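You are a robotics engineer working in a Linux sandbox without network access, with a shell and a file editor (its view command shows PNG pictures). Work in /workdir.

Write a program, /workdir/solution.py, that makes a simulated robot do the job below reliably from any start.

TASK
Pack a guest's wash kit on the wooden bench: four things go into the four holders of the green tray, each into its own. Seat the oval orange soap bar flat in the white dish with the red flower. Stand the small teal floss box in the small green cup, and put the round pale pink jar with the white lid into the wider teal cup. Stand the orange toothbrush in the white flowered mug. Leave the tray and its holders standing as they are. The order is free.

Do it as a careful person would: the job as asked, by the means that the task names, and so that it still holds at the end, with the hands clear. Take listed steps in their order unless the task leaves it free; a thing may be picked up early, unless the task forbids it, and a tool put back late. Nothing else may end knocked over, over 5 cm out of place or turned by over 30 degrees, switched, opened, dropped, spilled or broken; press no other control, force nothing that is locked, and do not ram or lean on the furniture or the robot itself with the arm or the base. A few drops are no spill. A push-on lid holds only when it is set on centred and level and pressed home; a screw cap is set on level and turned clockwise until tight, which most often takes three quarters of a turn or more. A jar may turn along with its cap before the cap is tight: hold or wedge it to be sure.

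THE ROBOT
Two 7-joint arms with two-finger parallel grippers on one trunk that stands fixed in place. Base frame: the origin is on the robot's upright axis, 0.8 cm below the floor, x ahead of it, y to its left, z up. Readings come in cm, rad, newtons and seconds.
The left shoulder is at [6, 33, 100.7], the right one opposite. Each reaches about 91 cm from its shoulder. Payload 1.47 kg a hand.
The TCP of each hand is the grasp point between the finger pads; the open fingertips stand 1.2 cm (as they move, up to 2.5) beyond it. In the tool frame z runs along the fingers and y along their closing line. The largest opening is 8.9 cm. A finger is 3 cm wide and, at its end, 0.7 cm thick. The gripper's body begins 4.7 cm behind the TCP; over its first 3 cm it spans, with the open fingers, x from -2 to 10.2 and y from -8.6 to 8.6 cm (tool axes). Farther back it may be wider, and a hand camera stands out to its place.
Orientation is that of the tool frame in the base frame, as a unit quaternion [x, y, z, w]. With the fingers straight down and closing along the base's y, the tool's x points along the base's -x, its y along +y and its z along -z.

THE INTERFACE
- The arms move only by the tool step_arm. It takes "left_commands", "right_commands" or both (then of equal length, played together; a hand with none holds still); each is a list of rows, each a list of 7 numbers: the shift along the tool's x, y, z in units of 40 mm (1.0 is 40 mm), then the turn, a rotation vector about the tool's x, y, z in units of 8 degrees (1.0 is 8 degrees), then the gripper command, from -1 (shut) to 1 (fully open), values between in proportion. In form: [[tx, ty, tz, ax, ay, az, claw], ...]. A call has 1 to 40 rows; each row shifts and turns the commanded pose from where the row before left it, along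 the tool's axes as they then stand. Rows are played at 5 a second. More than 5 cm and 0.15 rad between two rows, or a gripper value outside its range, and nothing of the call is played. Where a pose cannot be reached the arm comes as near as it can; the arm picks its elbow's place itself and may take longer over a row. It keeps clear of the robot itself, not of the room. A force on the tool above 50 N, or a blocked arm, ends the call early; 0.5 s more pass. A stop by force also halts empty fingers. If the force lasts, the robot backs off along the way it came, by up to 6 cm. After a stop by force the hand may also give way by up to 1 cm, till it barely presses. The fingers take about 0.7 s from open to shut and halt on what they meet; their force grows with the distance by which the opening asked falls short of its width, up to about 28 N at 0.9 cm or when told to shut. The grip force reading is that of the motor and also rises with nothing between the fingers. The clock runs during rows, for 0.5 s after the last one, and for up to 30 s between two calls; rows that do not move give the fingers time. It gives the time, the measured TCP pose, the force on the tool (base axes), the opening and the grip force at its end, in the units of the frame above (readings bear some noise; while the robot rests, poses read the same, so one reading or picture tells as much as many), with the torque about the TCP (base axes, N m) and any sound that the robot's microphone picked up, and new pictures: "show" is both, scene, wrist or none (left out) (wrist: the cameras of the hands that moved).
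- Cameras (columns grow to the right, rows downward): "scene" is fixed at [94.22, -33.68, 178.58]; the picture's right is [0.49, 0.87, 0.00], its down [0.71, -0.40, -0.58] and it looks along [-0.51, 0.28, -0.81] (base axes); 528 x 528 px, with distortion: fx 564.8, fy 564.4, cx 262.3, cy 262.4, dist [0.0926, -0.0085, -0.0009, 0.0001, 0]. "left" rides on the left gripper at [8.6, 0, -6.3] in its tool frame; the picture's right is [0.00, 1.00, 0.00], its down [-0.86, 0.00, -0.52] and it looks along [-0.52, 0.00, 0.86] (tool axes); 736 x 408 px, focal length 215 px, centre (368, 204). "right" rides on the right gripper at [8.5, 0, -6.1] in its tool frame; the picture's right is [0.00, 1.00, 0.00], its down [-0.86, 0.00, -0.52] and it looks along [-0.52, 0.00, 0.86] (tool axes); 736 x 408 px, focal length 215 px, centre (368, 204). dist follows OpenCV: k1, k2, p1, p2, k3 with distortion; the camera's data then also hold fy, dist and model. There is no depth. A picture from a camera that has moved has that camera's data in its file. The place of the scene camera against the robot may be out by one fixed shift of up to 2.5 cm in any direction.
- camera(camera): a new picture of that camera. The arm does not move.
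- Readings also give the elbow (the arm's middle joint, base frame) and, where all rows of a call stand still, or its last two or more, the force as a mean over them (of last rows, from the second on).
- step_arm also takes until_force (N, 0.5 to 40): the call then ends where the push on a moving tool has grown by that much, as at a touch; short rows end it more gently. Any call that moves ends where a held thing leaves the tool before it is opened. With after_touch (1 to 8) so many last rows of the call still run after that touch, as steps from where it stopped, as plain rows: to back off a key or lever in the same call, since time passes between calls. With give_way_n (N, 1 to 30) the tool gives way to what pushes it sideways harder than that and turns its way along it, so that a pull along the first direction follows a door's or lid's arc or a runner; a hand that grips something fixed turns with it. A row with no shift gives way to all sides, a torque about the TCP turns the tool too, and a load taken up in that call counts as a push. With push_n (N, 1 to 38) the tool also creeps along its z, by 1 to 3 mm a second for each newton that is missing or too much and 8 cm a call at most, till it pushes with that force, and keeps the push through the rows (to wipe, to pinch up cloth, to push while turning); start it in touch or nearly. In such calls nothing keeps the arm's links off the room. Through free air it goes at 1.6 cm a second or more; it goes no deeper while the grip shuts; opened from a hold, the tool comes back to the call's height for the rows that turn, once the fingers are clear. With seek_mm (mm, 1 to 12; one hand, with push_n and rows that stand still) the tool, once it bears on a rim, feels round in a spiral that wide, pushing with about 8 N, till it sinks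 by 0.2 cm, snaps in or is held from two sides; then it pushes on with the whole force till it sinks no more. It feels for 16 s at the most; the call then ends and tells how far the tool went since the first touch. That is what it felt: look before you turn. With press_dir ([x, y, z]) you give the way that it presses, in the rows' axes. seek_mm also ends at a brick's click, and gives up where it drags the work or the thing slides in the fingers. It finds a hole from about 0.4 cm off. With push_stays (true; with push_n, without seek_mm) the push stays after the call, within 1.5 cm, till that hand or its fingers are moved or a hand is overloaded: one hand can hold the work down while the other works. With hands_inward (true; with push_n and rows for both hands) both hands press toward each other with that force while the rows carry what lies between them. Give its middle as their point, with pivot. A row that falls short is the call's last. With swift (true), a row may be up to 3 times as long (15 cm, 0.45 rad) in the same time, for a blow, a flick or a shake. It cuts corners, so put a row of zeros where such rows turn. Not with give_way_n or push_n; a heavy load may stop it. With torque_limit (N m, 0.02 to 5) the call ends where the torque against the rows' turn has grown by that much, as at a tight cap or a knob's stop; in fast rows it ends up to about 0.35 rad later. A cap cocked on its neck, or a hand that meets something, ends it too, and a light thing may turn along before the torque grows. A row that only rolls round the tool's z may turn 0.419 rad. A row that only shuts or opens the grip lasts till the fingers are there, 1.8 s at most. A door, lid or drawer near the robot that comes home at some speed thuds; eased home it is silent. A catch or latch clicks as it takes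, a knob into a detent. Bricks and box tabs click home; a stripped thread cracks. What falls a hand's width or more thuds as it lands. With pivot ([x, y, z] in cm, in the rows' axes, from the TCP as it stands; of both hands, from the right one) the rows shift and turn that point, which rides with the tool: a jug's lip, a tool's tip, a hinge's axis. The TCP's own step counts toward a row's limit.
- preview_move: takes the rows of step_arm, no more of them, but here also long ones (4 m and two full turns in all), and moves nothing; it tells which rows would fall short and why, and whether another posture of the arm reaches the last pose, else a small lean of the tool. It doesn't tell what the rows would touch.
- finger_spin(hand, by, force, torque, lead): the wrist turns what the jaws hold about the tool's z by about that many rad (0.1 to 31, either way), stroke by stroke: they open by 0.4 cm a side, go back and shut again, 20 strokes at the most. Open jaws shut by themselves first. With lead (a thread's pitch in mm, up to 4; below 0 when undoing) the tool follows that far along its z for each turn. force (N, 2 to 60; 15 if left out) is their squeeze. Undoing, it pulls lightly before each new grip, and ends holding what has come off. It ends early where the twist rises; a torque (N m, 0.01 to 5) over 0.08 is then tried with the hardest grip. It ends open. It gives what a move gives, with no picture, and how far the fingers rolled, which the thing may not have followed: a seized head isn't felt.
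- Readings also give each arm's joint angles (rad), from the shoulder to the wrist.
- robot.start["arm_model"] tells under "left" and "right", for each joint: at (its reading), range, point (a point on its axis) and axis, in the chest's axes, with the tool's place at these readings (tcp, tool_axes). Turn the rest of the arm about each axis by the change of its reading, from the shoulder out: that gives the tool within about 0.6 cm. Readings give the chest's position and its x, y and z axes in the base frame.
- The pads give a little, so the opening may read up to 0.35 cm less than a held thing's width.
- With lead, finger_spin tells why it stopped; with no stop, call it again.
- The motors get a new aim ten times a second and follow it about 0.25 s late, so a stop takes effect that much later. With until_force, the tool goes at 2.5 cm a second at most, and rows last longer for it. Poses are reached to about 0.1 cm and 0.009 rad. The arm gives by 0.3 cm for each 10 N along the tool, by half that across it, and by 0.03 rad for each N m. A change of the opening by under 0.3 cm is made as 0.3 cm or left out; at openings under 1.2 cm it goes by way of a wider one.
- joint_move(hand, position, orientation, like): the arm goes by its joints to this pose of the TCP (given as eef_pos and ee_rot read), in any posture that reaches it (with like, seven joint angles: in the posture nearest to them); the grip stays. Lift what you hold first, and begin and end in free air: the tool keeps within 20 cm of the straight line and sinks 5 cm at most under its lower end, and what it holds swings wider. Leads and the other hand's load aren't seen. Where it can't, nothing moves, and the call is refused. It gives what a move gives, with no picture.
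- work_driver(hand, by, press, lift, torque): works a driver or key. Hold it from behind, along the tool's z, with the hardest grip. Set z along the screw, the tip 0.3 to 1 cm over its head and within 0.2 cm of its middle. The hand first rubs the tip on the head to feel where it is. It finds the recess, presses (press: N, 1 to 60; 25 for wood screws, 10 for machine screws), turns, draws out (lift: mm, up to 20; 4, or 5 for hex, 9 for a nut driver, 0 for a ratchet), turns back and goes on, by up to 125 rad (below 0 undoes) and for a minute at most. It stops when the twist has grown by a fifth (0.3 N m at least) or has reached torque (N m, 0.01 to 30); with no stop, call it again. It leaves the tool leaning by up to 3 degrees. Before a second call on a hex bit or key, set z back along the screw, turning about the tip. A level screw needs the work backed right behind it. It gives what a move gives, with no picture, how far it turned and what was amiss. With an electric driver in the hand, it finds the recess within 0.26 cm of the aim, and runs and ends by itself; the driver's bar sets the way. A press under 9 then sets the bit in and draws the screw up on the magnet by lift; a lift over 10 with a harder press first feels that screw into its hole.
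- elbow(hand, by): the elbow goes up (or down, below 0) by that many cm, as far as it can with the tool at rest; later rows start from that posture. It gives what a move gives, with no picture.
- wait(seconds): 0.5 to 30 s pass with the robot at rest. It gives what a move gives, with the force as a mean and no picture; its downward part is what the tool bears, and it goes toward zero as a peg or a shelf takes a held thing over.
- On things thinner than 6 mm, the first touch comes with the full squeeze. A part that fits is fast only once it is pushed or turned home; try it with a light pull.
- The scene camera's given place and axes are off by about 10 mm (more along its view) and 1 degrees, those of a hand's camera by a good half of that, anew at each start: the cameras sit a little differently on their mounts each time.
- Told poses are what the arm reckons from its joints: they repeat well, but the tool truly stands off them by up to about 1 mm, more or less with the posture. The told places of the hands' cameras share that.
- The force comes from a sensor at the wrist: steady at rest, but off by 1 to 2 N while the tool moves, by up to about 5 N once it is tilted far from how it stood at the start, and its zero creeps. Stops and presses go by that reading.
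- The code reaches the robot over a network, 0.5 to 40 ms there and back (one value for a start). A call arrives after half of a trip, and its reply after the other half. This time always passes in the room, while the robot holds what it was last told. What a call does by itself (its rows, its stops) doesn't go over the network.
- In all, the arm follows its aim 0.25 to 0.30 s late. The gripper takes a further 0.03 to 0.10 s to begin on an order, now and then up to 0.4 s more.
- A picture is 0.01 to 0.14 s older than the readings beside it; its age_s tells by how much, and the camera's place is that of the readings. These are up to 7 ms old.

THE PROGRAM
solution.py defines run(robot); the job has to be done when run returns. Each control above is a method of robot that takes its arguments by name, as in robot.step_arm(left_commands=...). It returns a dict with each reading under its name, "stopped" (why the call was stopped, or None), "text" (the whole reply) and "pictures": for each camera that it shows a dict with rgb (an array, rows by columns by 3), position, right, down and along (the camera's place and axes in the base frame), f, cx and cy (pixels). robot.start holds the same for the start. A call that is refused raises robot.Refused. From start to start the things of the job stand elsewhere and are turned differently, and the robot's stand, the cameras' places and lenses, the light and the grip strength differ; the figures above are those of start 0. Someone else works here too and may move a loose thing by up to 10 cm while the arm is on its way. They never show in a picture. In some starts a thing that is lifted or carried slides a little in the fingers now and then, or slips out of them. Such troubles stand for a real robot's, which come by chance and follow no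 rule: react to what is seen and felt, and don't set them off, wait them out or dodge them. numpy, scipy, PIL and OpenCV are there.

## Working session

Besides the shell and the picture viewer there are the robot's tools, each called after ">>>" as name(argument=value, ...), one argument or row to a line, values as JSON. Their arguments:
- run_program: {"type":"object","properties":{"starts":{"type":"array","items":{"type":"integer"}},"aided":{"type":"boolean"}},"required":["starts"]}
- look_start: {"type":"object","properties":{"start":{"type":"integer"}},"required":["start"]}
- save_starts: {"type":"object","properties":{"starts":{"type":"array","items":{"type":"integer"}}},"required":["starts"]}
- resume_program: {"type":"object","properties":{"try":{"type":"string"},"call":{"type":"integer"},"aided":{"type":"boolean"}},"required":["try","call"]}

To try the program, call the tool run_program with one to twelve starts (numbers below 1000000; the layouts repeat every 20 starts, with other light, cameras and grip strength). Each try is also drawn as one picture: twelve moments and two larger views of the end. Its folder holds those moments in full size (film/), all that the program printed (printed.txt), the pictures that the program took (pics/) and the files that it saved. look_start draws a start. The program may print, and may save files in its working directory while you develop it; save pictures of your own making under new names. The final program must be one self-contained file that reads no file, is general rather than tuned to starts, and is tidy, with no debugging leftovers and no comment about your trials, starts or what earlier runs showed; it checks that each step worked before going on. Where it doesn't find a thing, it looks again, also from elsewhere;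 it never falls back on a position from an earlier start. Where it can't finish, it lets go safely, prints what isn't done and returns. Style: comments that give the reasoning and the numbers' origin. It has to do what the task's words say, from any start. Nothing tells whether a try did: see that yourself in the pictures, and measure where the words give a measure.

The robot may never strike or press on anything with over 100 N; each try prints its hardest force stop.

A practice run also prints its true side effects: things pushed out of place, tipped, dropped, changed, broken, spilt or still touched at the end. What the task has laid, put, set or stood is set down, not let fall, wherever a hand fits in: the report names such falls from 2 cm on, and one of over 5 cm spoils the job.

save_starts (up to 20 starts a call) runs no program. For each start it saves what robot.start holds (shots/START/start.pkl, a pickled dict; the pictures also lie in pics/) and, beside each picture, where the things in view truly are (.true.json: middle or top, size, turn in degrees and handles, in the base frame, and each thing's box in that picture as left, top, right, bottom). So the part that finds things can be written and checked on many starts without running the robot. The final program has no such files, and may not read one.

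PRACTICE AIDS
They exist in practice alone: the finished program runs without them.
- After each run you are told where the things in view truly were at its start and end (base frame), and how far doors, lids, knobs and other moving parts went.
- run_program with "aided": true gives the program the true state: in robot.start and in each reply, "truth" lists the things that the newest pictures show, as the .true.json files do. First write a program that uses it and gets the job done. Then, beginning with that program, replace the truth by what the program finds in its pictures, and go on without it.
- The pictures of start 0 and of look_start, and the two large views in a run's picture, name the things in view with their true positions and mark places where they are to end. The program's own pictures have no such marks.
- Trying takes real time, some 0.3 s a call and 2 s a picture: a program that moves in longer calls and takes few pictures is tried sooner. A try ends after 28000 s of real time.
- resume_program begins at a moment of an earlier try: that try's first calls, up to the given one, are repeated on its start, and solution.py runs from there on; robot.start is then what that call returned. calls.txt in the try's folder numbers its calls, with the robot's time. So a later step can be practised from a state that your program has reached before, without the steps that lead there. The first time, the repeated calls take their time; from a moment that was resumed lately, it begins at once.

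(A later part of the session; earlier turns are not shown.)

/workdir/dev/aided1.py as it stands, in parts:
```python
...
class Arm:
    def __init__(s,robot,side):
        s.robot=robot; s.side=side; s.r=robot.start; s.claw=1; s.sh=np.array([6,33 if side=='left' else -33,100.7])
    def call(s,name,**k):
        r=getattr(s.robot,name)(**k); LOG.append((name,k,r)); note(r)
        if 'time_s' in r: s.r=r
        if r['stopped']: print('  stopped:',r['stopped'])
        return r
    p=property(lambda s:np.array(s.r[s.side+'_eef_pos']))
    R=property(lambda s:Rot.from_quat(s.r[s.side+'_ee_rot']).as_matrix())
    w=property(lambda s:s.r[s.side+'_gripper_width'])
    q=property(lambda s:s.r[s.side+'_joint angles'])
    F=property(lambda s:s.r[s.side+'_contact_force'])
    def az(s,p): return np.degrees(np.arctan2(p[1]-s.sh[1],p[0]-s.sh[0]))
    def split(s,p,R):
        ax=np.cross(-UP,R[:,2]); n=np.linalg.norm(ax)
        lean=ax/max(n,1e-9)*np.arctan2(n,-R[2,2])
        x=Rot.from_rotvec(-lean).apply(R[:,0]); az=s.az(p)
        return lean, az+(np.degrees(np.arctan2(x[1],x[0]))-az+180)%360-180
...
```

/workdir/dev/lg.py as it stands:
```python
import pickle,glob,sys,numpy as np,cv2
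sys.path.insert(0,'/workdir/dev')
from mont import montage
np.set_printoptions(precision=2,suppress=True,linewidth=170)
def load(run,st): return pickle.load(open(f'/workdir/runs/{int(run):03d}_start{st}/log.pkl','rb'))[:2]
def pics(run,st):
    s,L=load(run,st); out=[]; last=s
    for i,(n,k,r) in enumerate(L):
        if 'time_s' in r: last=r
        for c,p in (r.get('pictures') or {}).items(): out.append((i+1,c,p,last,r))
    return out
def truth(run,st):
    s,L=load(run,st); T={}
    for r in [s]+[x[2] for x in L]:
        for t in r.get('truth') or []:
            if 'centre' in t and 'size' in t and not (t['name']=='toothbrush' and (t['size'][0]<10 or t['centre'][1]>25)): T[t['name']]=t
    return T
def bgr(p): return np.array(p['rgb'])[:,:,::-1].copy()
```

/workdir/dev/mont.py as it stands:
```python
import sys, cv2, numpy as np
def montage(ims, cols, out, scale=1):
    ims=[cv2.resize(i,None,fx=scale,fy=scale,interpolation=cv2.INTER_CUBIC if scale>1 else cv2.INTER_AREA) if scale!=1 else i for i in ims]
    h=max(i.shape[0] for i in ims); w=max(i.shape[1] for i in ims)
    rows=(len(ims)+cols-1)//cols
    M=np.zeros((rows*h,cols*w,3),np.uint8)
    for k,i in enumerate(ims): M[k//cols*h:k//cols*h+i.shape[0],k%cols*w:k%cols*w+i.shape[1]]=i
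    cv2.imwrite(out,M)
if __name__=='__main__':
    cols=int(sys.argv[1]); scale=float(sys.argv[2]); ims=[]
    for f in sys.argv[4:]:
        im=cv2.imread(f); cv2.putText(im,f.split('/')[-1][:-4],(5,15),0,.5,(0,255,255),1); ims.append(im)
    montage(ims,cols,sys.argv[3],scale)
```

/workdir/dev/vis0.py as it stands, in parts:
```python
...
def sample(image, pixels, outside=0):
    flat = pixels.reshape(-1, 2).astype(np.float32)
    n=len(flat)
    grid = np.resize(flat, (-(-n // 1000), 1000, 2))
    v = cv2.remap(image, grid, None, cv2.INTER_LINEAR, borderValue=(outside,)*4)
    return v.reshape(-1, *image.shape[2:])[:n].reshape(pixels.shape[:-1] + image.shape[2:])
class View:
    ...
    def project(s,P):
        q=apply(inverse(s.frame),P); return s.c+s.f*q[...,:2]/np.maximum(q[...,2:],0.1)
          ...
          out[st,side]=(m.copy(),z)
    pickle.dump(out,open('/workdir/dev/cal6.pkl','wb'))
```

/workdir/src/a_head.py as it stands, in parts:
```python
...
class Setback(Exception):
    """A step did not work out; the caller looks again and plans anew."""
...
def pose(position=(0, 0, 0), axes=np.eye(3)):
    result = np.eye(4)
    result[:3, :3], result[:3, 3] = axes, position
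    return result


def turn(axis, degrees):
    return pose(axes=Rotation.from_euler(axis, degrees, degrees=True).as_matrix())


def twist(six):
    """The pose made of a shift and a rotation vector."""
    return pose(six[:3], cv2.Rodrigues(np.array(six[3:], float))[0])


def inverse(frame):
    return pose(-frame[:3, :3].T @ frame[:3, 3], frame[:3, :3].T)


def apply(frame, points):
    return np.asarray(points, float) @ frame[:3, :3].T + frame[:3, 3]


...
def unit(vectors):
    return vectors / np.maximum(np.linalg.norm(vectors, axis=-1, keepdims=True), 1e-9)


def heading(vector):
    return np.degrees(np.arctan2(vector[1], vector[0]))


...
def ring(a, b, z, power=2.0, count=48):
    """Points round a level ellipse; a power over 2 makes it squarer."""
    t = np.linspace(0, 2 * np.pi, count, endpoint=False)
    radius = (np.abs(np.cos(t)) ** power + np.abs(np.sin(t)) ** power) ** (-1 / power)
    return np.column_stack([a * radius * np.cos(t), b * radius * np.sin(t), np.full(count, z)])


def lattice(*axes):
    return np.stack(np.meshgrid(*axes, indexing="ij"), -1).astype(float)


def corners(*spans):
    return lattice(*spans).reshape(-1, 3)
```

View /workdir/view/a.png

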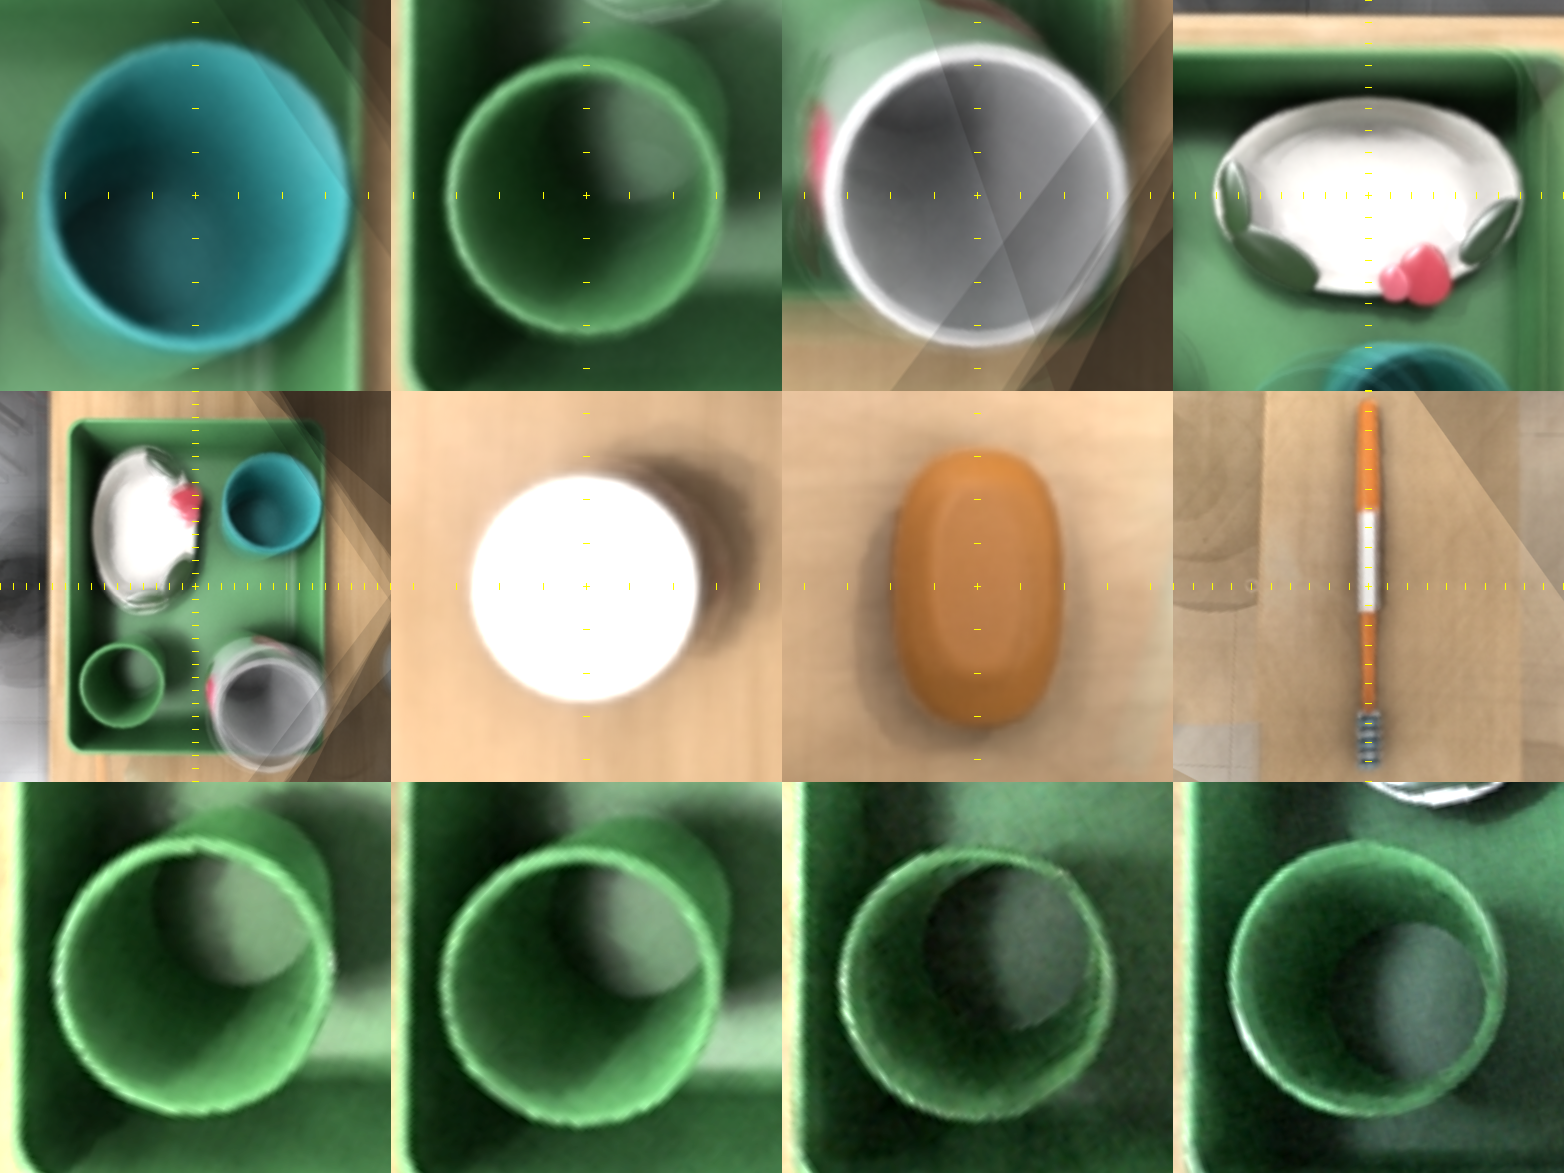

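```bash
cd /workdir; cat > dev/fing.py <<'EOF'
from vis0 import *
cal=pickle.load(open('/workdir/dev/cal6.pkl','rb'))
def tool(r,side): return pose(r[side+'_eef_pos'],Rotation.from_quat(r[side+'_ee_rot']).as_matrix())
def ticks(im,xs,ys,st=1):
    for k in range(int(np.ceil(xs[0])),int(xs[-1])+1):
        if k%st: continue
        c=int(np.interp(k,xs,np.arange(len(xs)))); im[:,c]=im[:,c]*.6+np.array([0,100,100]); cv2.putText(im,str(k),(c+1,12),0,.4,(0,0,255))
    for k in range(int(np.ceil(ys[0])),int(ys[-1])+1):
        if k%st: continue
        c=int(np.interp(k,ys,np.arange(len(ys)))); im[c]=im[c]*.6+np.array([0,100,100]); cv2.putText(im,str(k),(0,c-1),0,.4,(0,0,255))
    return im
ims=[]
P=pics(6,9); p=[p for p in P if p[1]=='left'][4]; v=View(p[2],cal[9,'left'][0])
ys=np.arange(3,10,.018); zs=np.arange(-7,2,.018)
g=lattice([1.4],ys,zs)[0].transpose(1,0,2)
ims.append(ticks((255*(sample(v.rgb,v.project(apply(tool(p[3],'left'),g)))[...,::-1]/255.)**.5).astype(np.uint8),ys,zs))
P=[p for p in pics(3,0) if p[1]=='scene']
for p,ax in ((P[4],1),(P[6],0)):
    v=View(p[2],np.zeros(6)); u=np.arange(-14,14,.056); zs=np.arange(-22,6,.056)
    g=(lattice([0],u,zs)[0] if ax else lattice(u,[0],zs)[:,0]).transpose(1,0,2)
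    uv=v.project(apply(tool(p[3],'left'),g)); q=(uv-v.c)/v.f; uv=v.c+v.f*q*(1+.0926*(q**2).sum(-1,keepdims=True))
    ims.append(ticks((255*(sample(v.rgb,uv)[...,::-1]/255.)**.6).astype(np.uint8),u,zs,2))
montage(ims,3,'/workdir/view/a.png')
EOF
cd dev; python3 fing.py
```

```text
(no output)
```

View /workdir/view/a.png

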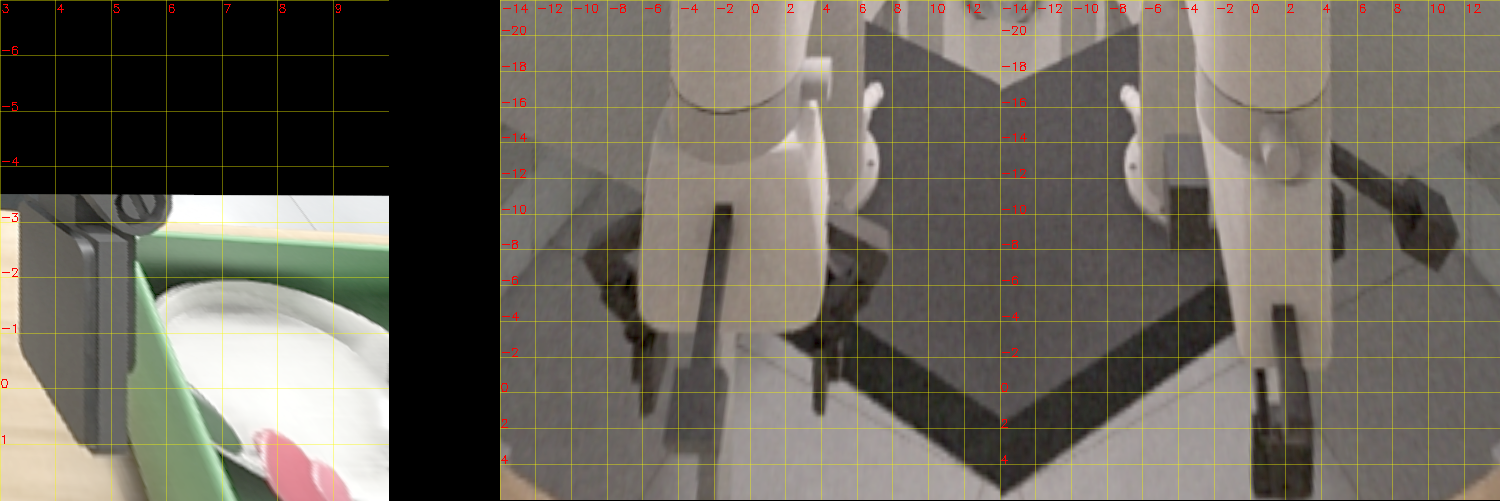

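```bash
cd /workdir; cat > src/b_shapes.py <<'EOF'


# ---------------------------------------------------------------- the hand

FULL_OPENING = 8.9


def fingertip_reach(opening):
    """How far the fingertips stand beyond the TCP: 1.2 when open, 2.5 at most.

    The fingers swing on 5.5 cm links, which hang straight at an opening of 1.8.
    """
    return np.sqrt(5.5 ** 2 - ((opening - 1.8) / 2) ** 2) - 3.0


def hand_boxes(opening):
    """The hand's +y half as boxes (x, y and z spans) in the tool frame.

    The figures are the robot's stated ones, filled in from rectified pictures.
    """
    half, tip = opening / 2, fingertip_reach(opening)
    return np.array([
        [(-1.5, 1.5), (half, half + 0.75), (tip - 4, tip)],               # finger
        [(-1.0, 1.0), (half, half + 1.35), (tip - 4, tip - 1.15)],        # its rib
        [(-1.6, 1.6), (half - 0.3, half + 2.2), (tip - 5.2, tip - 4)],    # knuckle
        [(-1.6, 1.6), (half - 3.0, half + 4.2), (-8, tip - 5.2)],         # links
        [(-2.3, 2.3), (-5.3, 5.3), (-8, -4.7)],                           # palm
        [(-5.5, 3.8), (-6.0, 6.0), (-16, -8)],                            # motor
        [(6.5, 10.3), (-1.4, 1.4), (-9, -4.7)],                           # camera
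        [(3.0, 9.0), (-0.7, 0.7), (-13, -7)],                             # its stalk
        [(-4.0, 4.0), (-4.0, 4.0), (-29, -16)],                           # wrist
    ])


# ---------------------------------------------------------------- the wash kit
# Sizes are those of the things themselves. Heights count from the bench.

class Holder:
    def __init__(self, name, colour, half_axes, rim, floor):
        self.name, self.colour, self.half_axes = name, colour, half_axes
        self.rim, self.floor = rim, floor

    def outline(self, height, grow=0.0, count=48):
        a, b = self.half_axes
        return ring(a + grow, b + grow, height, 24 if self is TRAY else 2, count)

    def surrounds(self, local, grow=0.0):
        """Whether points in the holder's frame lie within its rim, seen from above."""
        scaled = local[..., :2] / (np.array(self.half_axes) + grow)
        return np.linalg.norm(scaled, np.inf if self is TRAY else 2, axis=-1) < 1


TRAY = Holder("green tray", "green", (9.9, 12.9), 6.0, 0.4)
DISH = Holder("flowered dish", "pale", (7.0, 4.6), 2.7, 1.0)
GREEN_CUP = Holder("green cup", "green", (3.05, 3.05), 6.45, 0.9)
TEAL_CUP = Holder("teal cup", "teal", (3.45, 3.45), 7.45, 0.9)
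MUG = Holder("flowered mug", "pale", (3.3, 3.3), 10.95, 1.0)
CUPS = (GREEN_CUP, TEAL_CUP, MUG)


class Shape:
    """Convex parts, each a point cloud with a colour, about the shape's middle."""

    def __init__(self, name, parts, rests=(np.eye(4),)):
        self.name, self.parts = name, parts
        self.rests = rests                # the ways it can lie on a level top
        self.points = np.vstack([points for points, _ in parts])

    def resting(self, axes, x, y, level):
        """The pose with these axes whose lowest point is at level."""
        return pose((x, y, level - (self.points @ axes[2, :3]).min()), axes[:3, :3])


def stacked(power, *layers):
    return np.vstack([ring(a, b, z, power) for a, b, z in layers])


def rounded_box(half_sizes, radius):
    ball = unit(corners(*[(-1, -0.4, 0, 0.4, 1)] * 3))
    inner = corners(*[(radius - half, half - radius) for half in half_sizes])
    return np.vstack([corner + radius * ball[(ball * corner >= 0).all(1)] for corner in inner])


def rod(*stations):
    """A piece of the toothbrush's stem, from (x, radius) pairs."""
    return np.vstack([ring(r, r, x, count=12)[:, [2, 0, 1]] for x, r in stations])


SOAP = Shape("soap bar",
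             [(stacked(2.8, (2.5, 1.3, -1.5), (3.0, 1.8, -1.1), (3.2, 1.95, -0.4),
                       (3.2, 1.95, 0.4), (3.0, 1.8, 1.1), (2.5, 1.3, 1.5)), "orange")],
             [np.eye(4), turn("x", 90)])
FLOSS = Shape("floss box", [(rounded_box((2.1, 0.9, 2.4), 0.6), "teal")],
              [np.eye(4), turn("x", 90), turn("y", 90)])
JAR = Shape("jar", [(stacked(2, (2.5, 2.5, -2.05), (2.6, 2.6, 0.65), (2.6, 2.6, 2.05)), "pale")],
            [np.eye(4), turn("y", 90)])
# x runs from the butt to the head. The stem's white middle is left out.
BRUSH = Shape("toothbrush",
              [(rod((-9.45, 0.35), (-8.5, 0.5), (-3.8, 0.58)), "orange"),
               (rod((1.25, 0.48), (6.4, 0.3)), "orange"),
               (corners((6.4, 9.4), (-0.58, 0.58), (-0.4, 1.0)), "pale")])
TRAY_SHAPE = Shape("tray", [(np.vstack([TRAY.outline(-3, -0.3), TRAY.outline(3)]), "green")])
DISH_SHAPE = Shape("dish", [(stacked(2, (5.0, 3.0, -1.1), (7.05, 4.6, 1.1)), "pale")])

HOLDER_OF = {JAR: TEAL_CUP, SOAP: DISH, FLOSS: GREEN_CUP, BRUSH: MUG}
EOF
cat > src/c_vision.py <<'EOF'


# ---------------------------------------------------------------- pictures

# Colours are told by log(R/G) and log(G/B), which shade leaves alone. These are
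# the bench's in neutral light; each camera's cast is taken out against them.
WOOD = np.array([0.19, 0.28])


def ramp(values, none, full):
    return np.clip((values - none) / (full - none), 0, 1)


# How well a pixel matches a colour, from 0 to 1. The ramps lie between the
# clusters of wood, orange (0.45, 0.65), green (-0.5, 0.5), teal (-0.7, 0.05),
# yellow (0.3, 1) and white or pink (0 to 0.3, 0.05). v is the log brightness.
COLOURS = {
    "orange": lambda a, b, v: ramp(a + b, 0.58, 0.85) * ramp(a - 0.33 * b, 0, 0.08) * ramp(b, 0.1, 0.25),
    "green": lambda a, b, v: ramp(a, 0.02, -0.25) * ramp(b, 0.12, 0.25),
    "teal": lambda a, b, v: ramp(a, 0.05, -0.3) * ramp(b, 0.32, 0.22) * ramp(b, -0.22, -0.1),
    "pale": lambda a, b, v: ramp(b, 0.25, 0.13) * ramp(a, -0.35, -0.18) * ramp(v, 3.4, 3.9),
    "wood": lambda a, b, v: (ramp(np.abs(a - 0.68 * b), 0.08, 0.04) * ramp(a + b, 0.26, 0.36)
                             * ramp(a + b, 0.8, 0.68) * ramp(v, 3.2, 3.5)),
}


def sample(image, pixels):
    """Bilinear values at an array of (column, row) pairs; 0 outside the image."""
    flat = pixels.reshape(-1, 2).astype(np.float32)
    table = np.resize(flat, (len(flat) // 1000 + 1, 1000, 2))
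    values = cv2.remap(image, table, None, cv2.INTER_LINEAR)
    return values.ravel()[:len(flat)].reshape(pixels.shape[:-1])


class View:
    """A picture and its camera. mount (the camera's offset from its told pose)
    and cast are arrays shared with that camera's other views."""

    def __init__(self, picture, mount=np.zeros(6), cast=np.zeros(2), tool=None, opening=None):
        axes = np.column_stack([picture[key] for key in ("right", "down", "along")])
        self.told = pose(picture["position"], Rotation.from_matrix(axes).as_matrix())
        self.mount, self.cast, self.tool = mount, cast, tool
        self.focal = picture["f"]
        self.centre = np.array([picture["cx"], picture["cy"]]) - 0.5
        self.radial = picture["dist"][0] if "dist" in picture else 0.0
        self.rgb = cv2.GaussianBlur(np.asarray(picture["rgb"], np.uint8), (0, 0), 0.7)
        self.maps = {}
        self.open = np.full(self.rgb.shape[:2], 255, np.uint8)     # 0 on the hand itself
        if tool is not None:
            for box, side in itertools.product(hand_boxes(opening)[:5], (1, -1)):
                self.paint(self.open, apply(tool, corners(*box) * (1, side, 1)), 0)
            self.open = cv2.erode(self.open, np.ones((5, 5)))

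    @property
    def frame(self):
        return self.told @ twist(self.mount)

    def project(self, points):
        local = apply(inverse(self.frame), points)
        flat = local[..., :2] / np.maximum(local[..., 2:], 0.1)
        if self.radial:
            flat = flat * (1 + self.radial * (flat ** 2).sum(-1, keepdims=True))
        return np.clip(self.centre + self.focal * flat, -1e4, 1e4)

    def on_level(self, pixels, level):
        frame = self.frame
        rays = np.column_stack([(pixels - self.centre) / self.focal, np.ones(len(pixels))]) @ frame[:3, :3].T
        return frame[:3, 3] + rays * (level - frame[2, 3]) / rays[:, 2:]

    def paint(self, image, points, value):
        cv2.fillConvexPoly(image, cv2.convexHull(np.int32(np.round(self.project(points)))), value)

    def shows(self, pixels):
        return sample(self.open, pixels) > 250

    def chroma(self):
        red, green, blue = cv2.split(np.log(self.rgb.astype(np.float32) + 4))
        return red - green, green - blue, np.maximum(red, green)

    def match(self, colour, pixels):
        key = (colour, *self.cast)
        if key not in self.maps:
            a, b, v = self.chroma()
            self.maps[key] = np.uint8(255 * COLOURS[colour](a - self.cast[0], b - self.cast[1], v))
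        return sample(self.maps[key], pixels) / 255


def balance_colours(views):
    """Find a camera's cast from the commonest brownish colour, which is the bench's."""
    found = []
    for view in views:
        a, b, v = view.chroma()
        brown = (np.abs(a - WOOD[0]) < 0.15) & (np.abs(b - WOOD[1]) < 0.16) & (v > 4)
        found.append(np.column_stack([a[brown], b[brown]]))
    views[0].cast[:] = np.median(np.vstack(found), axis=0) - WOOD


def grain_map(view, grid):
    """The wood grain as seen from straight above, and where there is wood."""
    pixels = view.project(grid)
    sharp = np.linalg.norm(grid - view.frame[:3, 3], axis=-1) < 50
    wood = np.uint8((view.match("wood", pixels) > 0.3) & view.shows(pixels) & sharp)
    wood = np.float32(cv2.erode(cv2.medianBlur(wood, 5), np.ones((5, 5))))
    grain = sample(view.chroma()[2], pixels)
    grain -= cv2.GaussianBlur(grain * wood, (0, 0), 4) / (cv2.GaussianBlur(wood, (0, 0), 4) + 1e-6)
    return cv2.GaussianBlur(np.clip(grain * wood, -0.08, 0.08), (0, 0), 1), wood


def grain_matches(first, second, search, half=24):
    """Yield cell, shift and weight matrix of each patch found in both grain maps.

    The weights follow the match's sharpness, which is low along the grain.
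    """
    wide = half + search
    shared = cv2.blur(first[1] * second[1], (2 * half + 1,) * 2) > 0.7
    for row, column in wide + half * np.argwhere(shared[wide:-wide:half, wide:-wide:half]):
        scores = cv2.matchTemplate(second[0][row - wide:row + wide + 1, column - wide:column + wide + 1],
                                   first[0][row - half:row + half + 1, column - half:column + half + 1],
                                   cv2.TM_CCOEFF_NORMED)
        i, j = np.unravel_index(scores.argmax(), scores.shape)
        if scores[i, j] < 0.55 or not (0 < i < 2 * search and 0 < j < 2 * search):
            continue
        s = scores[i - 1:i + 2, j - 1:j + 2]
        slope = np.array([s[2, 1] - s[0, 1], s[1, 2] - s[1, 0]]) / 2
        mixed = (s[0, 0] + s[2, 2] - s[0, 2] - s[2, 0]) / 4
        bend = -np.array([[s[2, 1] + s[0, 1] - 2 * s[1, 1], mixed], [mixed, s[1, 2] + s[1, 0] - 2 * s[1, 1]]])
        if np.linalg.eigvalsh(bend)[0] > 0.002:
            shift = np.array([i, j]) - search + np.linalg.solve(bend, slope)
            yield (row, column), shift, np.linalg.cholesky(bend / np.trace(bend))


def calibrate(views, middle):
    """Set one camera's mount so that its views of the grain agree; give the bench's height.

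    middle is a rough point on the bench. The first round allows for 4 cm of error.
    """
    mount, level = views[0].mount, middle[2]
    for cell, search, noise in ((0.2, 20, 0.4), (0.125, 8, 0.1), (0.125, 4, 0.05)):
        grid = lattice(middle[0] + np.arange(-25, 35, cell), middle[1] + np.arange(-45, 45, cell), [level])[:, :, 0]
        maps = [(view, grain_map(view, grid)) for view in views]
        pairs = []
        for (one, first), (other, second) in itertools.combinations(maps, 2):
            found = [(grid[at], grid[at] + (*shift * cell, 0), weight)
                     for at, shift, weight in grain_matches(first, second, search)]
            if found:
                here, there, weights = map(np.array, zip(*found))
                pairs.append((one, one.project(here), other, other.project(there), weights / noise))
        if sum(len(pair[1]) for pair in pairs) < 30:
            raise Setback("too little of the bench is in view to calibrate a camera")

        def misfit(values):
            mount[:] = values[:6]
            gaps = [np.einsum("ni,nij->nj", (one.on_level(a, values[6]) - other.on_level(b, values[6]))[:, :2], w)
                    for one, a, other, b, w in pairs]
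            # The stated spread of the mounts, 0.7 cm and 0.7 degrees, is a weak prior.
            return np.concatenate([np.vstack(gaps).ravel(), values[:3] / 0.7, values[3:6] / 0.012])

        best = least_squares(misfit, [*mount, level], loss="soft_l1" if search > 10 else "cauchy",
                             x_scale=[1, 1, 1, 0.03, 0.03, 0.03, 1])
        mount[:], level = best.x[:6], best.x[6]
    if np.median(np.abs(best.fun)) * noise > 0.1:
        raise Setback("a camera's views of the bench do not agree")
    return level


# ---------------------------------------------------------------- finding things

# The freedoms of a fit: columns of (shift, rotation vector) in the base frame.
ANY_WAY = np.eye(6)
ON_A_TOP = ANY_WAY[:, [0, 1, 5]]
UPRIGHT = ANY_WAY[:, [0, 1, 2, 5]]


def hidden(points, eye, walls):
    """Which points a wall of the tray or of a cup hides from the eye."""
    result = np.zeros(len(points), bool)
    for holder, place in walls.items():
        local, top = apply(inverse(place), points), apply(inverse(place), eye)
        share = np.clip((holder.rim - local[:, 2]) / np.maximum(top[2] - local[:, 2], 1e-6), 0, 1)
        ray = local + np.linspace(0, 1, 8)[:, None, None] * share[:, None] * (top - local)
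        inside = holder.surrounds(ray)
        result |= inside.any(0) & ~inside.all(0)
    return result


def outline_steps(shape, place, view, walls, window):
    """Look across the shape's outline, as the view would show it, for its colour's edge.

    Gives, for each visible point of the outline, the pixels to that edge, how
    clear the edge is (0 to 1), and how a twist of the shape moves the point.
    """
    frame, offsets, result = view.frame, np.arange(-window - 3, window + 4), []
    for points, colour in shape.parts:
        world = apply(place, points)
        flat = view.project(world)
        order = cv2.convexHull(np.float32(flat), returnPoints=False).ravel()
        order = np.append(order, order[0])
        sides = np.diff(flat[order], axis=0)
        run = np.append(0, np.cumsum(np.linalg.norm(sides, axis=1)))
        at = np.interp((np.arange(64) + 0.5) / 64 * run[-1], run, np.arange(len(run)))
        side = np.minimum(at.astype(int), len(sides) - 1)
        edge = world[order[side]] + (at - side)[:, None] * (world[order[side + 1]] - world[order[side]])
        normal = unit(sides[side, ::-1] * (1, -1))
        line = view.project(edge)[:, None] + offsets[:, None] * normal[:, None]
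        seen = view.shows(line)
        keep = seen[:, window:window + 7].all(1) & ~hidden(edge, frame[:3, 3], walls)

        # A step is the colour of three pixels inside less that of three outside.
        steps = ndimage.correlate1d(view.match(colour, line), np.array([1, 1, 1, 0, -1, -1, -1]) / 3)
        steps = (steps * ndimage.minimum_filter1d(seen, 7))[:, 3:-3].clip(0)
        ways = offsets[3:-3]
        best = (steps * (1 - 0.4 * np.abs(ways) / window)).argmax(1)
        clarity = steps[np.arange(len(best)), best]
        peak = (steps - 0.6 * clarity[:, None]).clip(0) * (np.abs(ways - ways[best, None]) <= 2)
        gap = peak @ ways / (peak.sum(1) + 1e-9)

        local = apply(inverse(frame), edge)
        depth = np.maximum(local[:, 2:], 1)
        pull = np.hstack([normal, -(normal * local[:, :2]).sum(1, keepdims=True) / depth])
        pull = view.focal / depth * pull @ frame[:3, :3].T
        result.append(np.column_stack([gap, clarity, pull, np.cross(edge - place[:3, 3], pull)])[keep])
    return np.vstack(result)


def agreement(shape, place, views, walls):
    """The share of the visible outline that lies on an edge of the right colour."""
    steps = np.vstack([outline_steps(shape, place, view, walls, 4) for view in views])
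    return (ramp(steps[:, 1], 0.1, 0.4) * ramp(np.abs(steps[:, 0]), 3.5, 1.5)).sum() / max(len(steps), 24)


def fit(shape, place, views, walls, freedoms, windows=(12, 12, 8, 8, 5, 5, 3, 3)):
    """Move a shape within its freedoms till its outline matches the views."""
    for window in windows:
        steps = np.vstack([outline_steps(shape, place, view, walls, window) for view in views])
        gap, trust, pull = steps[:, 0], ramp(steps[:, 1], 0.1, 0.7), steps[:, 2:] @ freedoms
        change = np.zeros(freedoms.shape[1])
        for _ in range(4):      # reweighting discounts edges that belong to something else
            weighted = pull.T * trust / (1 + ((gap - pull @ change) / (0.3 * window)) ** 2)
            change = np.linalg.solve(weighted @ pull + 30 * np.eye(len(change)), weighted @ gap)
        motion = twist(freedoms @ change)
        place = pose(place[:3, 3] + motion[:3, 3], motion[:3, :3] @ place[:3, :3])
    return place


def colour_map(views, colour, grid):
    """The mean match of a colour at points in space, over the views that show them."""
    total, count = 0, 0
    for view in views:
        pixels = view.project(grid)
        seen = view.shows(pixels)
        total, count = total + view.match(colour, pixels) * seen, count + seen
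    return np.float32(total / np.maximum(count, 1.5))


def likely_places(shape, views, middle, level, span, count=3, cell=0.4):
    """Rough (score, pose) pairs: where the shape's footprint has its colours and a band round it has not."""
    size = int(np.linalg.norm(shape.points, axis=1).max() / cell) + 8
    found = []
    for rest in shape.rests:
        grid = lattice(middle[0] + np.arange(-span[0], span[0], cell), middle[1] + np.arange(-span[1], span[1], cell),
                       [shape.resting(rest, 0, 0, level)[2, 3]])[:, :, 0]
        maps = {colour: colour_map(views, colour, grid) for colour in {colour for _, colour in shape.parts}}
        turns = [turn("z", yaw) @ rest for yaw in (range(0, 360, 5) if shape is BRUSH else range(-90, 90, 15))]
        scores = np.ones((len(turns), *grid.shape[:2]), np.float32)
        for score, axes in zip(scores, turns):
            for points, colour in shape.parts:
                foot = np.zeros((2 * size + 1,) * 2, np.float32)
                cells = np.int32(np.round(apply(axes, points)[:, 1::-1] / cell)) + size
                cv2.fillConvexPoly(foot, cv2.convexHull(cells), 1)
                band = cv2.dilate(foot, np.ones((11, 11))) - cv2.dilate(foot, np.ones((3, 3)))
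                score *= cv2.filter2D(maps[colour], -1, foot / foot.sum() - band / band.sum()).clip(0.03)
        best = scores.max(0)
        for _ in range(count):
            i, j = np.unravel_index(best.argmax(), best.shape)
            found.append((best[i, j], shape.resting(turns[scores[:, i, j].argmax()], *grid[i, j, :2], level)))
            best[np.linalg.norm(grid - grid[i, j], axis=-1) < 4] = 0
    return sorted(found, key=lambda pair: -pair[0])


def find_rim(cup, views, middle, span):
    """The place of a cup near middle (on the bench), and how clearly its rim shows.

    Lit from above, a rim is a thin bright ring, also where green stands on green.
    """
    brightness = [view.chroma()[2] for view in views]
    for cell, width in ((0.2, 0.4), (0.04, 0.3)):
        ways = np.arange(-span, span + cell / 2, cell)
        centres = middle + corners(ways, ways, [0])
        total, count = 0, 0
        for view, image in zip(views, brightness):
            inner, rim, outer = (view.project(centres[:, None] + cup.outline(cup.rim, grow, 32))
                                 for grow in (-width, 0, width))
            seen = view.shows(inner) & view.shows(outer)
            ridge = sum(np.tanh(4 * (sample(image, rim) - sample(image, beside))) for beside in (inner, outer)) / 2
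            total, count = total + (ridge * view.match(cup.colour, rim) * seen).sum(1), count + seen.sum(1)
        scores = total / np.maximum(count, 16 * len(views))
        middle, span = centres[scores.argmax()], 0.28
    return pose(middle), scores.max()
EOF
cat > dev/ev.py <<'EOF'
import sys,time; sys.path.insert(0,'/workdir/dev')
from lg import *
for f in ('a_head','b_shapes','c_vision'): exec(compile(open(f'/workdir/src/{f}.py').read(),f'/workdir/src/{f}.py','exec'))
def tool(r,side): return pose(r[side+'_eef_pos'],Rotation.from_quat(r[side+'_ee_rot']).as_matrix())
def views(run,st,side,m=None):
    m=np.zeros(6) if m is None else m; c=np.zeros(2)
    V=[View(p[2],m,c,tool(p[3],side),p[3][side+'_gripper_width']) for p in pics(run,st) if p[1]==side]
    balance_colours(V[:6]); return V
def crop(v,shape,X,size=260,pad=1.6,cls=None):
    uv=v.project(apply(X,shape.points)); c=(uv.min(0)+uv.max(0))/2; s=size/(np.ptp(uv,axis=0).max()*pad)
    A=np.array([[s,0,size/2-s*c[0]],[0,s,size/2-s*c[1]]])
    src=v.rgb[...,::-1] if cls is None else cv2.cvtColor(np.uint8(255*v.match(cls,lattice(np.arange(v.rgb.shape[1]),np.arange(v.rgb.shape[0])).transpose(1,0,2)))&v.open,cv2.COLOR_GRAY2BGR)
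    im=cv2.warpAffine(src,A,(size,size),flags=cv2.INTER_CUBIC)
    for pts,_ in shape.parts:
        h=cv2.convexHull(np.int32(16*(v.project(apply(X,pts))*s+A[:,2]))); cv2.polylines(im,[h],True,(255,0,255),1,cv2.LINE_AA,4)
    return im
NAMES={SOAP:'honey soap bar',FLOSS:'dental floss box',JAR:'lip balm jar',BRUSH:'toothbrush',GREEN_CUP:'dosing cup',TEAL_CUP:'mixing cup',MUG:'flowered tooth mug',DISH:'flowered soap dish',TRAY:'peg tray'}
if __name__=='__main__':
  ims=[]
  for st in (2,6,9,10,13,16):
    T=truth(6,st); J=T['lip balm jar']; z0=J['foot_top_z'][0]; tray=pose([*J['centre'][:2],z0])@turn('z',J['yaw']+90)@pose([5.9,-23,0])
    def err(k,X):
        if NAMES[k] not in T: return '?'
        t=T[NAMES[k]]; return f"{X[:2,3]-t['centre'][:2]}"+(f" {(heading(X[:3,0])-t['yaw']+90)%(360 if k is BRUSH else 180)-90:.0f}" if k in(SOAP,FLOSS,BRUSH,DISH) else '')
    for side,sg in (('left',1),('right',-1)):
        V=views(6,st,side); z=calibrate(V[:6],tray[:3,3]+[0,sg*25,1.5]); tray[2,3]=z; line=f'{st} {side} dz {z-z0:.2f}'
        t0=time.time()
        for cup in CUPS:
            X,s=find_rim(cup,[V[5]],tray[:3,3],10); line+=f' | {cup.colour} {err(cup,X)} {s:.2f}'
        X=likely_places(DISH_SHAPE,[V[5]],tray[:3,3],z+.45,(12,14),1)[0][1]; X=fit(DISH_SHAPE,X,[V[5]],{TRAY:tray},ON_A_TOP); line+=f' | dish {err(DISH,X)} {agreement(DISH_SHAPE,X,[V[5]],{TRAY:tray}):.2f}\n    '
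        for k,sh in enumerate((JAR,SOAP) if sg>0 else (FLOSS,BRUSH)):
          for W in (V[:6],V[6+2*k:8+2*k]):
            res=[]
            for s,X in likely_places(sh,W,tray[:3,3]+[8,0,0],z,(30,70)):
                X=fit(sh,X,W,{TRAY:tray},ON_A_TOP); res.append((agreement(sh,X,W,{TRAY:tray}),s,X))
            res.sort(key=lambda r:-r[0]); X=res[0][2]
            line+=f' | {sh.name[:5]} {err(sh,X)} {res[0][0]:.2f}/{res[1][0]:.2f}'
          ims.append(crop(W[0],sh,X))
        print(line,f'{time.time()-t0:.1f}s')
  montage(ims,6,'/workdir/view/a.png')
EOF
cd dev; python3 ev.py
```

```text
2 left dz 0.03 | green [-0.12  0.04] 0.87 | teal [-0.12 -0.08] 0.72 | pale [-0.12 -0.02] 0.89 | dish [-0.05  0.14] 87 0.68
     | jar [-0.07 -0.12] 0.89/0.56 | jar [-0.01 -0.06] 0.95/0.55 | soap  [0.   0.03] -0 0.89/0.70 | soap  [0.03 0.05] -1 0.91/0.91 0.9s
2 right dz 0.00 | green [-0.12  0.04] 0.77 | teal [-0.2  -0.04] 0.73 | pale [-0.12  0.02] 0.85 | dish [-0.16  0.22] 87 0.60
     | floss [-0.11  0.04] 1 0.92/0.74 | floss [-0.12  0.06] 1 0.96/0.70 | tooth [-0.11  0.03] -0 0.93/0.49 | tooth [-0.01  0.03] -0 0.92/0.57 2.3s
6 left dz -0.05 | green [ 0.  -0.1] 0.92 | teal [-0.1  -0.04] 0.68 | pale [-0.04 -0.12] 0.93 | dish [0.16 0.23] 85 0.71
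     | jar [-0.07 -0.1 ] 0.89/0.54 | jar [-0.03 -0.01] 0.96/0.56 | soap  [0.22 0.08] -3 0.82/0.78 | soap  [0.07 0.07] -2 0.98/0.67 0.9s
6 right dz -0.05 | green [-0.12  0.06] 0.86 | teal [-0.22  0.04] 0.79 | pale [-0.2  0. ] 0.87 | dish [-0.03 -0.28] -86 0.60
     | floss [-0.13 -0.07] 7 0.95/0.81 | floss [-0.09  0.03] 0 0.97/0.63 | tooth [-0.08  0.09] 1 0.94/0.48 | tooth [-0.17 -0.09] -0 0.78/0.58 2.4s
9 left dz -0.07 | green [-0.06  0.04] 0.88 | teal [-0.12 -0.06] 0.67 | pale [-0.06 -0.04] 0.87 | dish [-0.06  0.11] 87 0.67
     | jar [-0.07 -0.13] 0.85/0.50 | jar [-0.02 -0.04] 0.93/0.49 | soap  [-0.03 -0.11] 2 0.89/0.79 | soap  [ 0.02 -0.02] 2 0.99/0.99 0.9s
9 right dz -0.06 | green [-0.02  0.04] 0.76 | teal [-0.08 -0.02] 0.71 | pale [-0.02 -0.  ] 0.86 | dish [-0.04  0.09] 87 0.60
     | floss [ 0.03 -0.13] 1 0.96/0.75 | floss [ 0.03 -0.04] -1 0.87/0.72 | tooth [ 0.03 -0.13] 0 0.93/0.52 | tooth [ 0.01 -0.25] 0 0.93/0.57 2.4s
10 left dz -0.04 | green [-0.16 -0.28] 0.87 | teal [-0.24 -0.24] 0.50 | pale [-0.12 -0.3 ] 0.89 | dish [0.   0.13] 83 0.69
     | jar [-0.15 -0.29] 0.74/0.51 | jar [-0.17 -0.08] 0.74/0.45 | soap  [-0.03 -0.05] -4 0.92/0.91 | soap  [ 0.14 -0.16] 2 0.92/0.85 0.9s
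10 right dz 0.06 | green [-0.    0.04] 0.84 | teal [-0.16  0.04] 0.74 | pale [-0.   0.1] 0.78 | dish [0.03 0.26] 87 0.66
     | floss [0.   0.03] -2 0.87/0.74 | floss [-0.2  -0.05] -5 0.82/0.72 | tooth [0.01 0.01] 0 0.94/0.54 | tooth [-0.01 -0.07] -0 0.91/0.55 2.4s
13 left dz 0.05 | green [-0.12  0.05] 0.86 | teal [-0.14 -0.03] 0.70 | pale [-0.1   0.07] 0.86 | dish [-0.02  0.13] 88 0.65
     | jar [-0.07 -0.11] 0.77/0.54 | jar [ 0.01 -0.05] 0.91/0.44 | soap  [0.01 0.04] 2 0.81/0.58 | soap  [0.07 0.04] 3 0.81/0.61 0.9s
13 right dz 0.02 | green [-0.04 -0.07] 0.85 | teal [-0.06 -0.15] 0.79 | pale [-0.06 -0.05] 0.82 | dish [ 0.11 -0.05] 88 0.70
     | floss [-0.04 -0.03] 1 0.98/0.74 | floss [-0.07 -0.09] 1 0.88/0.72 | tooth [ 0.02 -0.  ] 0 0.93/0.56 | tooth [-0.03 -0.06] 0 0.90/0.56 2.5s
16 left dz -0.10 | green [ 0.04 -0.05] 0.87 | teal [-0.04 -0.01] 0.76 | pale [ 0.08 -0.03] 0.88 | dish [-0.01  0.11] 86 0.64
     | jar [ 0.   -0.16] 0.76/0.50 | jar [-0.06 -0.07] 0.88/0.55 | soap  [-0.07 -0.11] 1 0.88/0.80 | soap  [ 0.05 -0.04] 4 0.81/0.63 0.9s
16 right dz -0.16 | green [-0.08  0.03] 0.88 | teal [-0.12 -0.01] 0.77 | pale [-0.04  0.05] 0.89 | dish [-0.03 -0.24] -88 0.63
     | floss [-0.02  0.07] 0 0.99/0.86 | floss [-0.04  0.01] 2 0.93/0.76 | tooth [-0.07 -0.02] 0 0.93/0.57 | tooth [ 0.01 -0.05] 0 0.86/0.53 2.4s
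```

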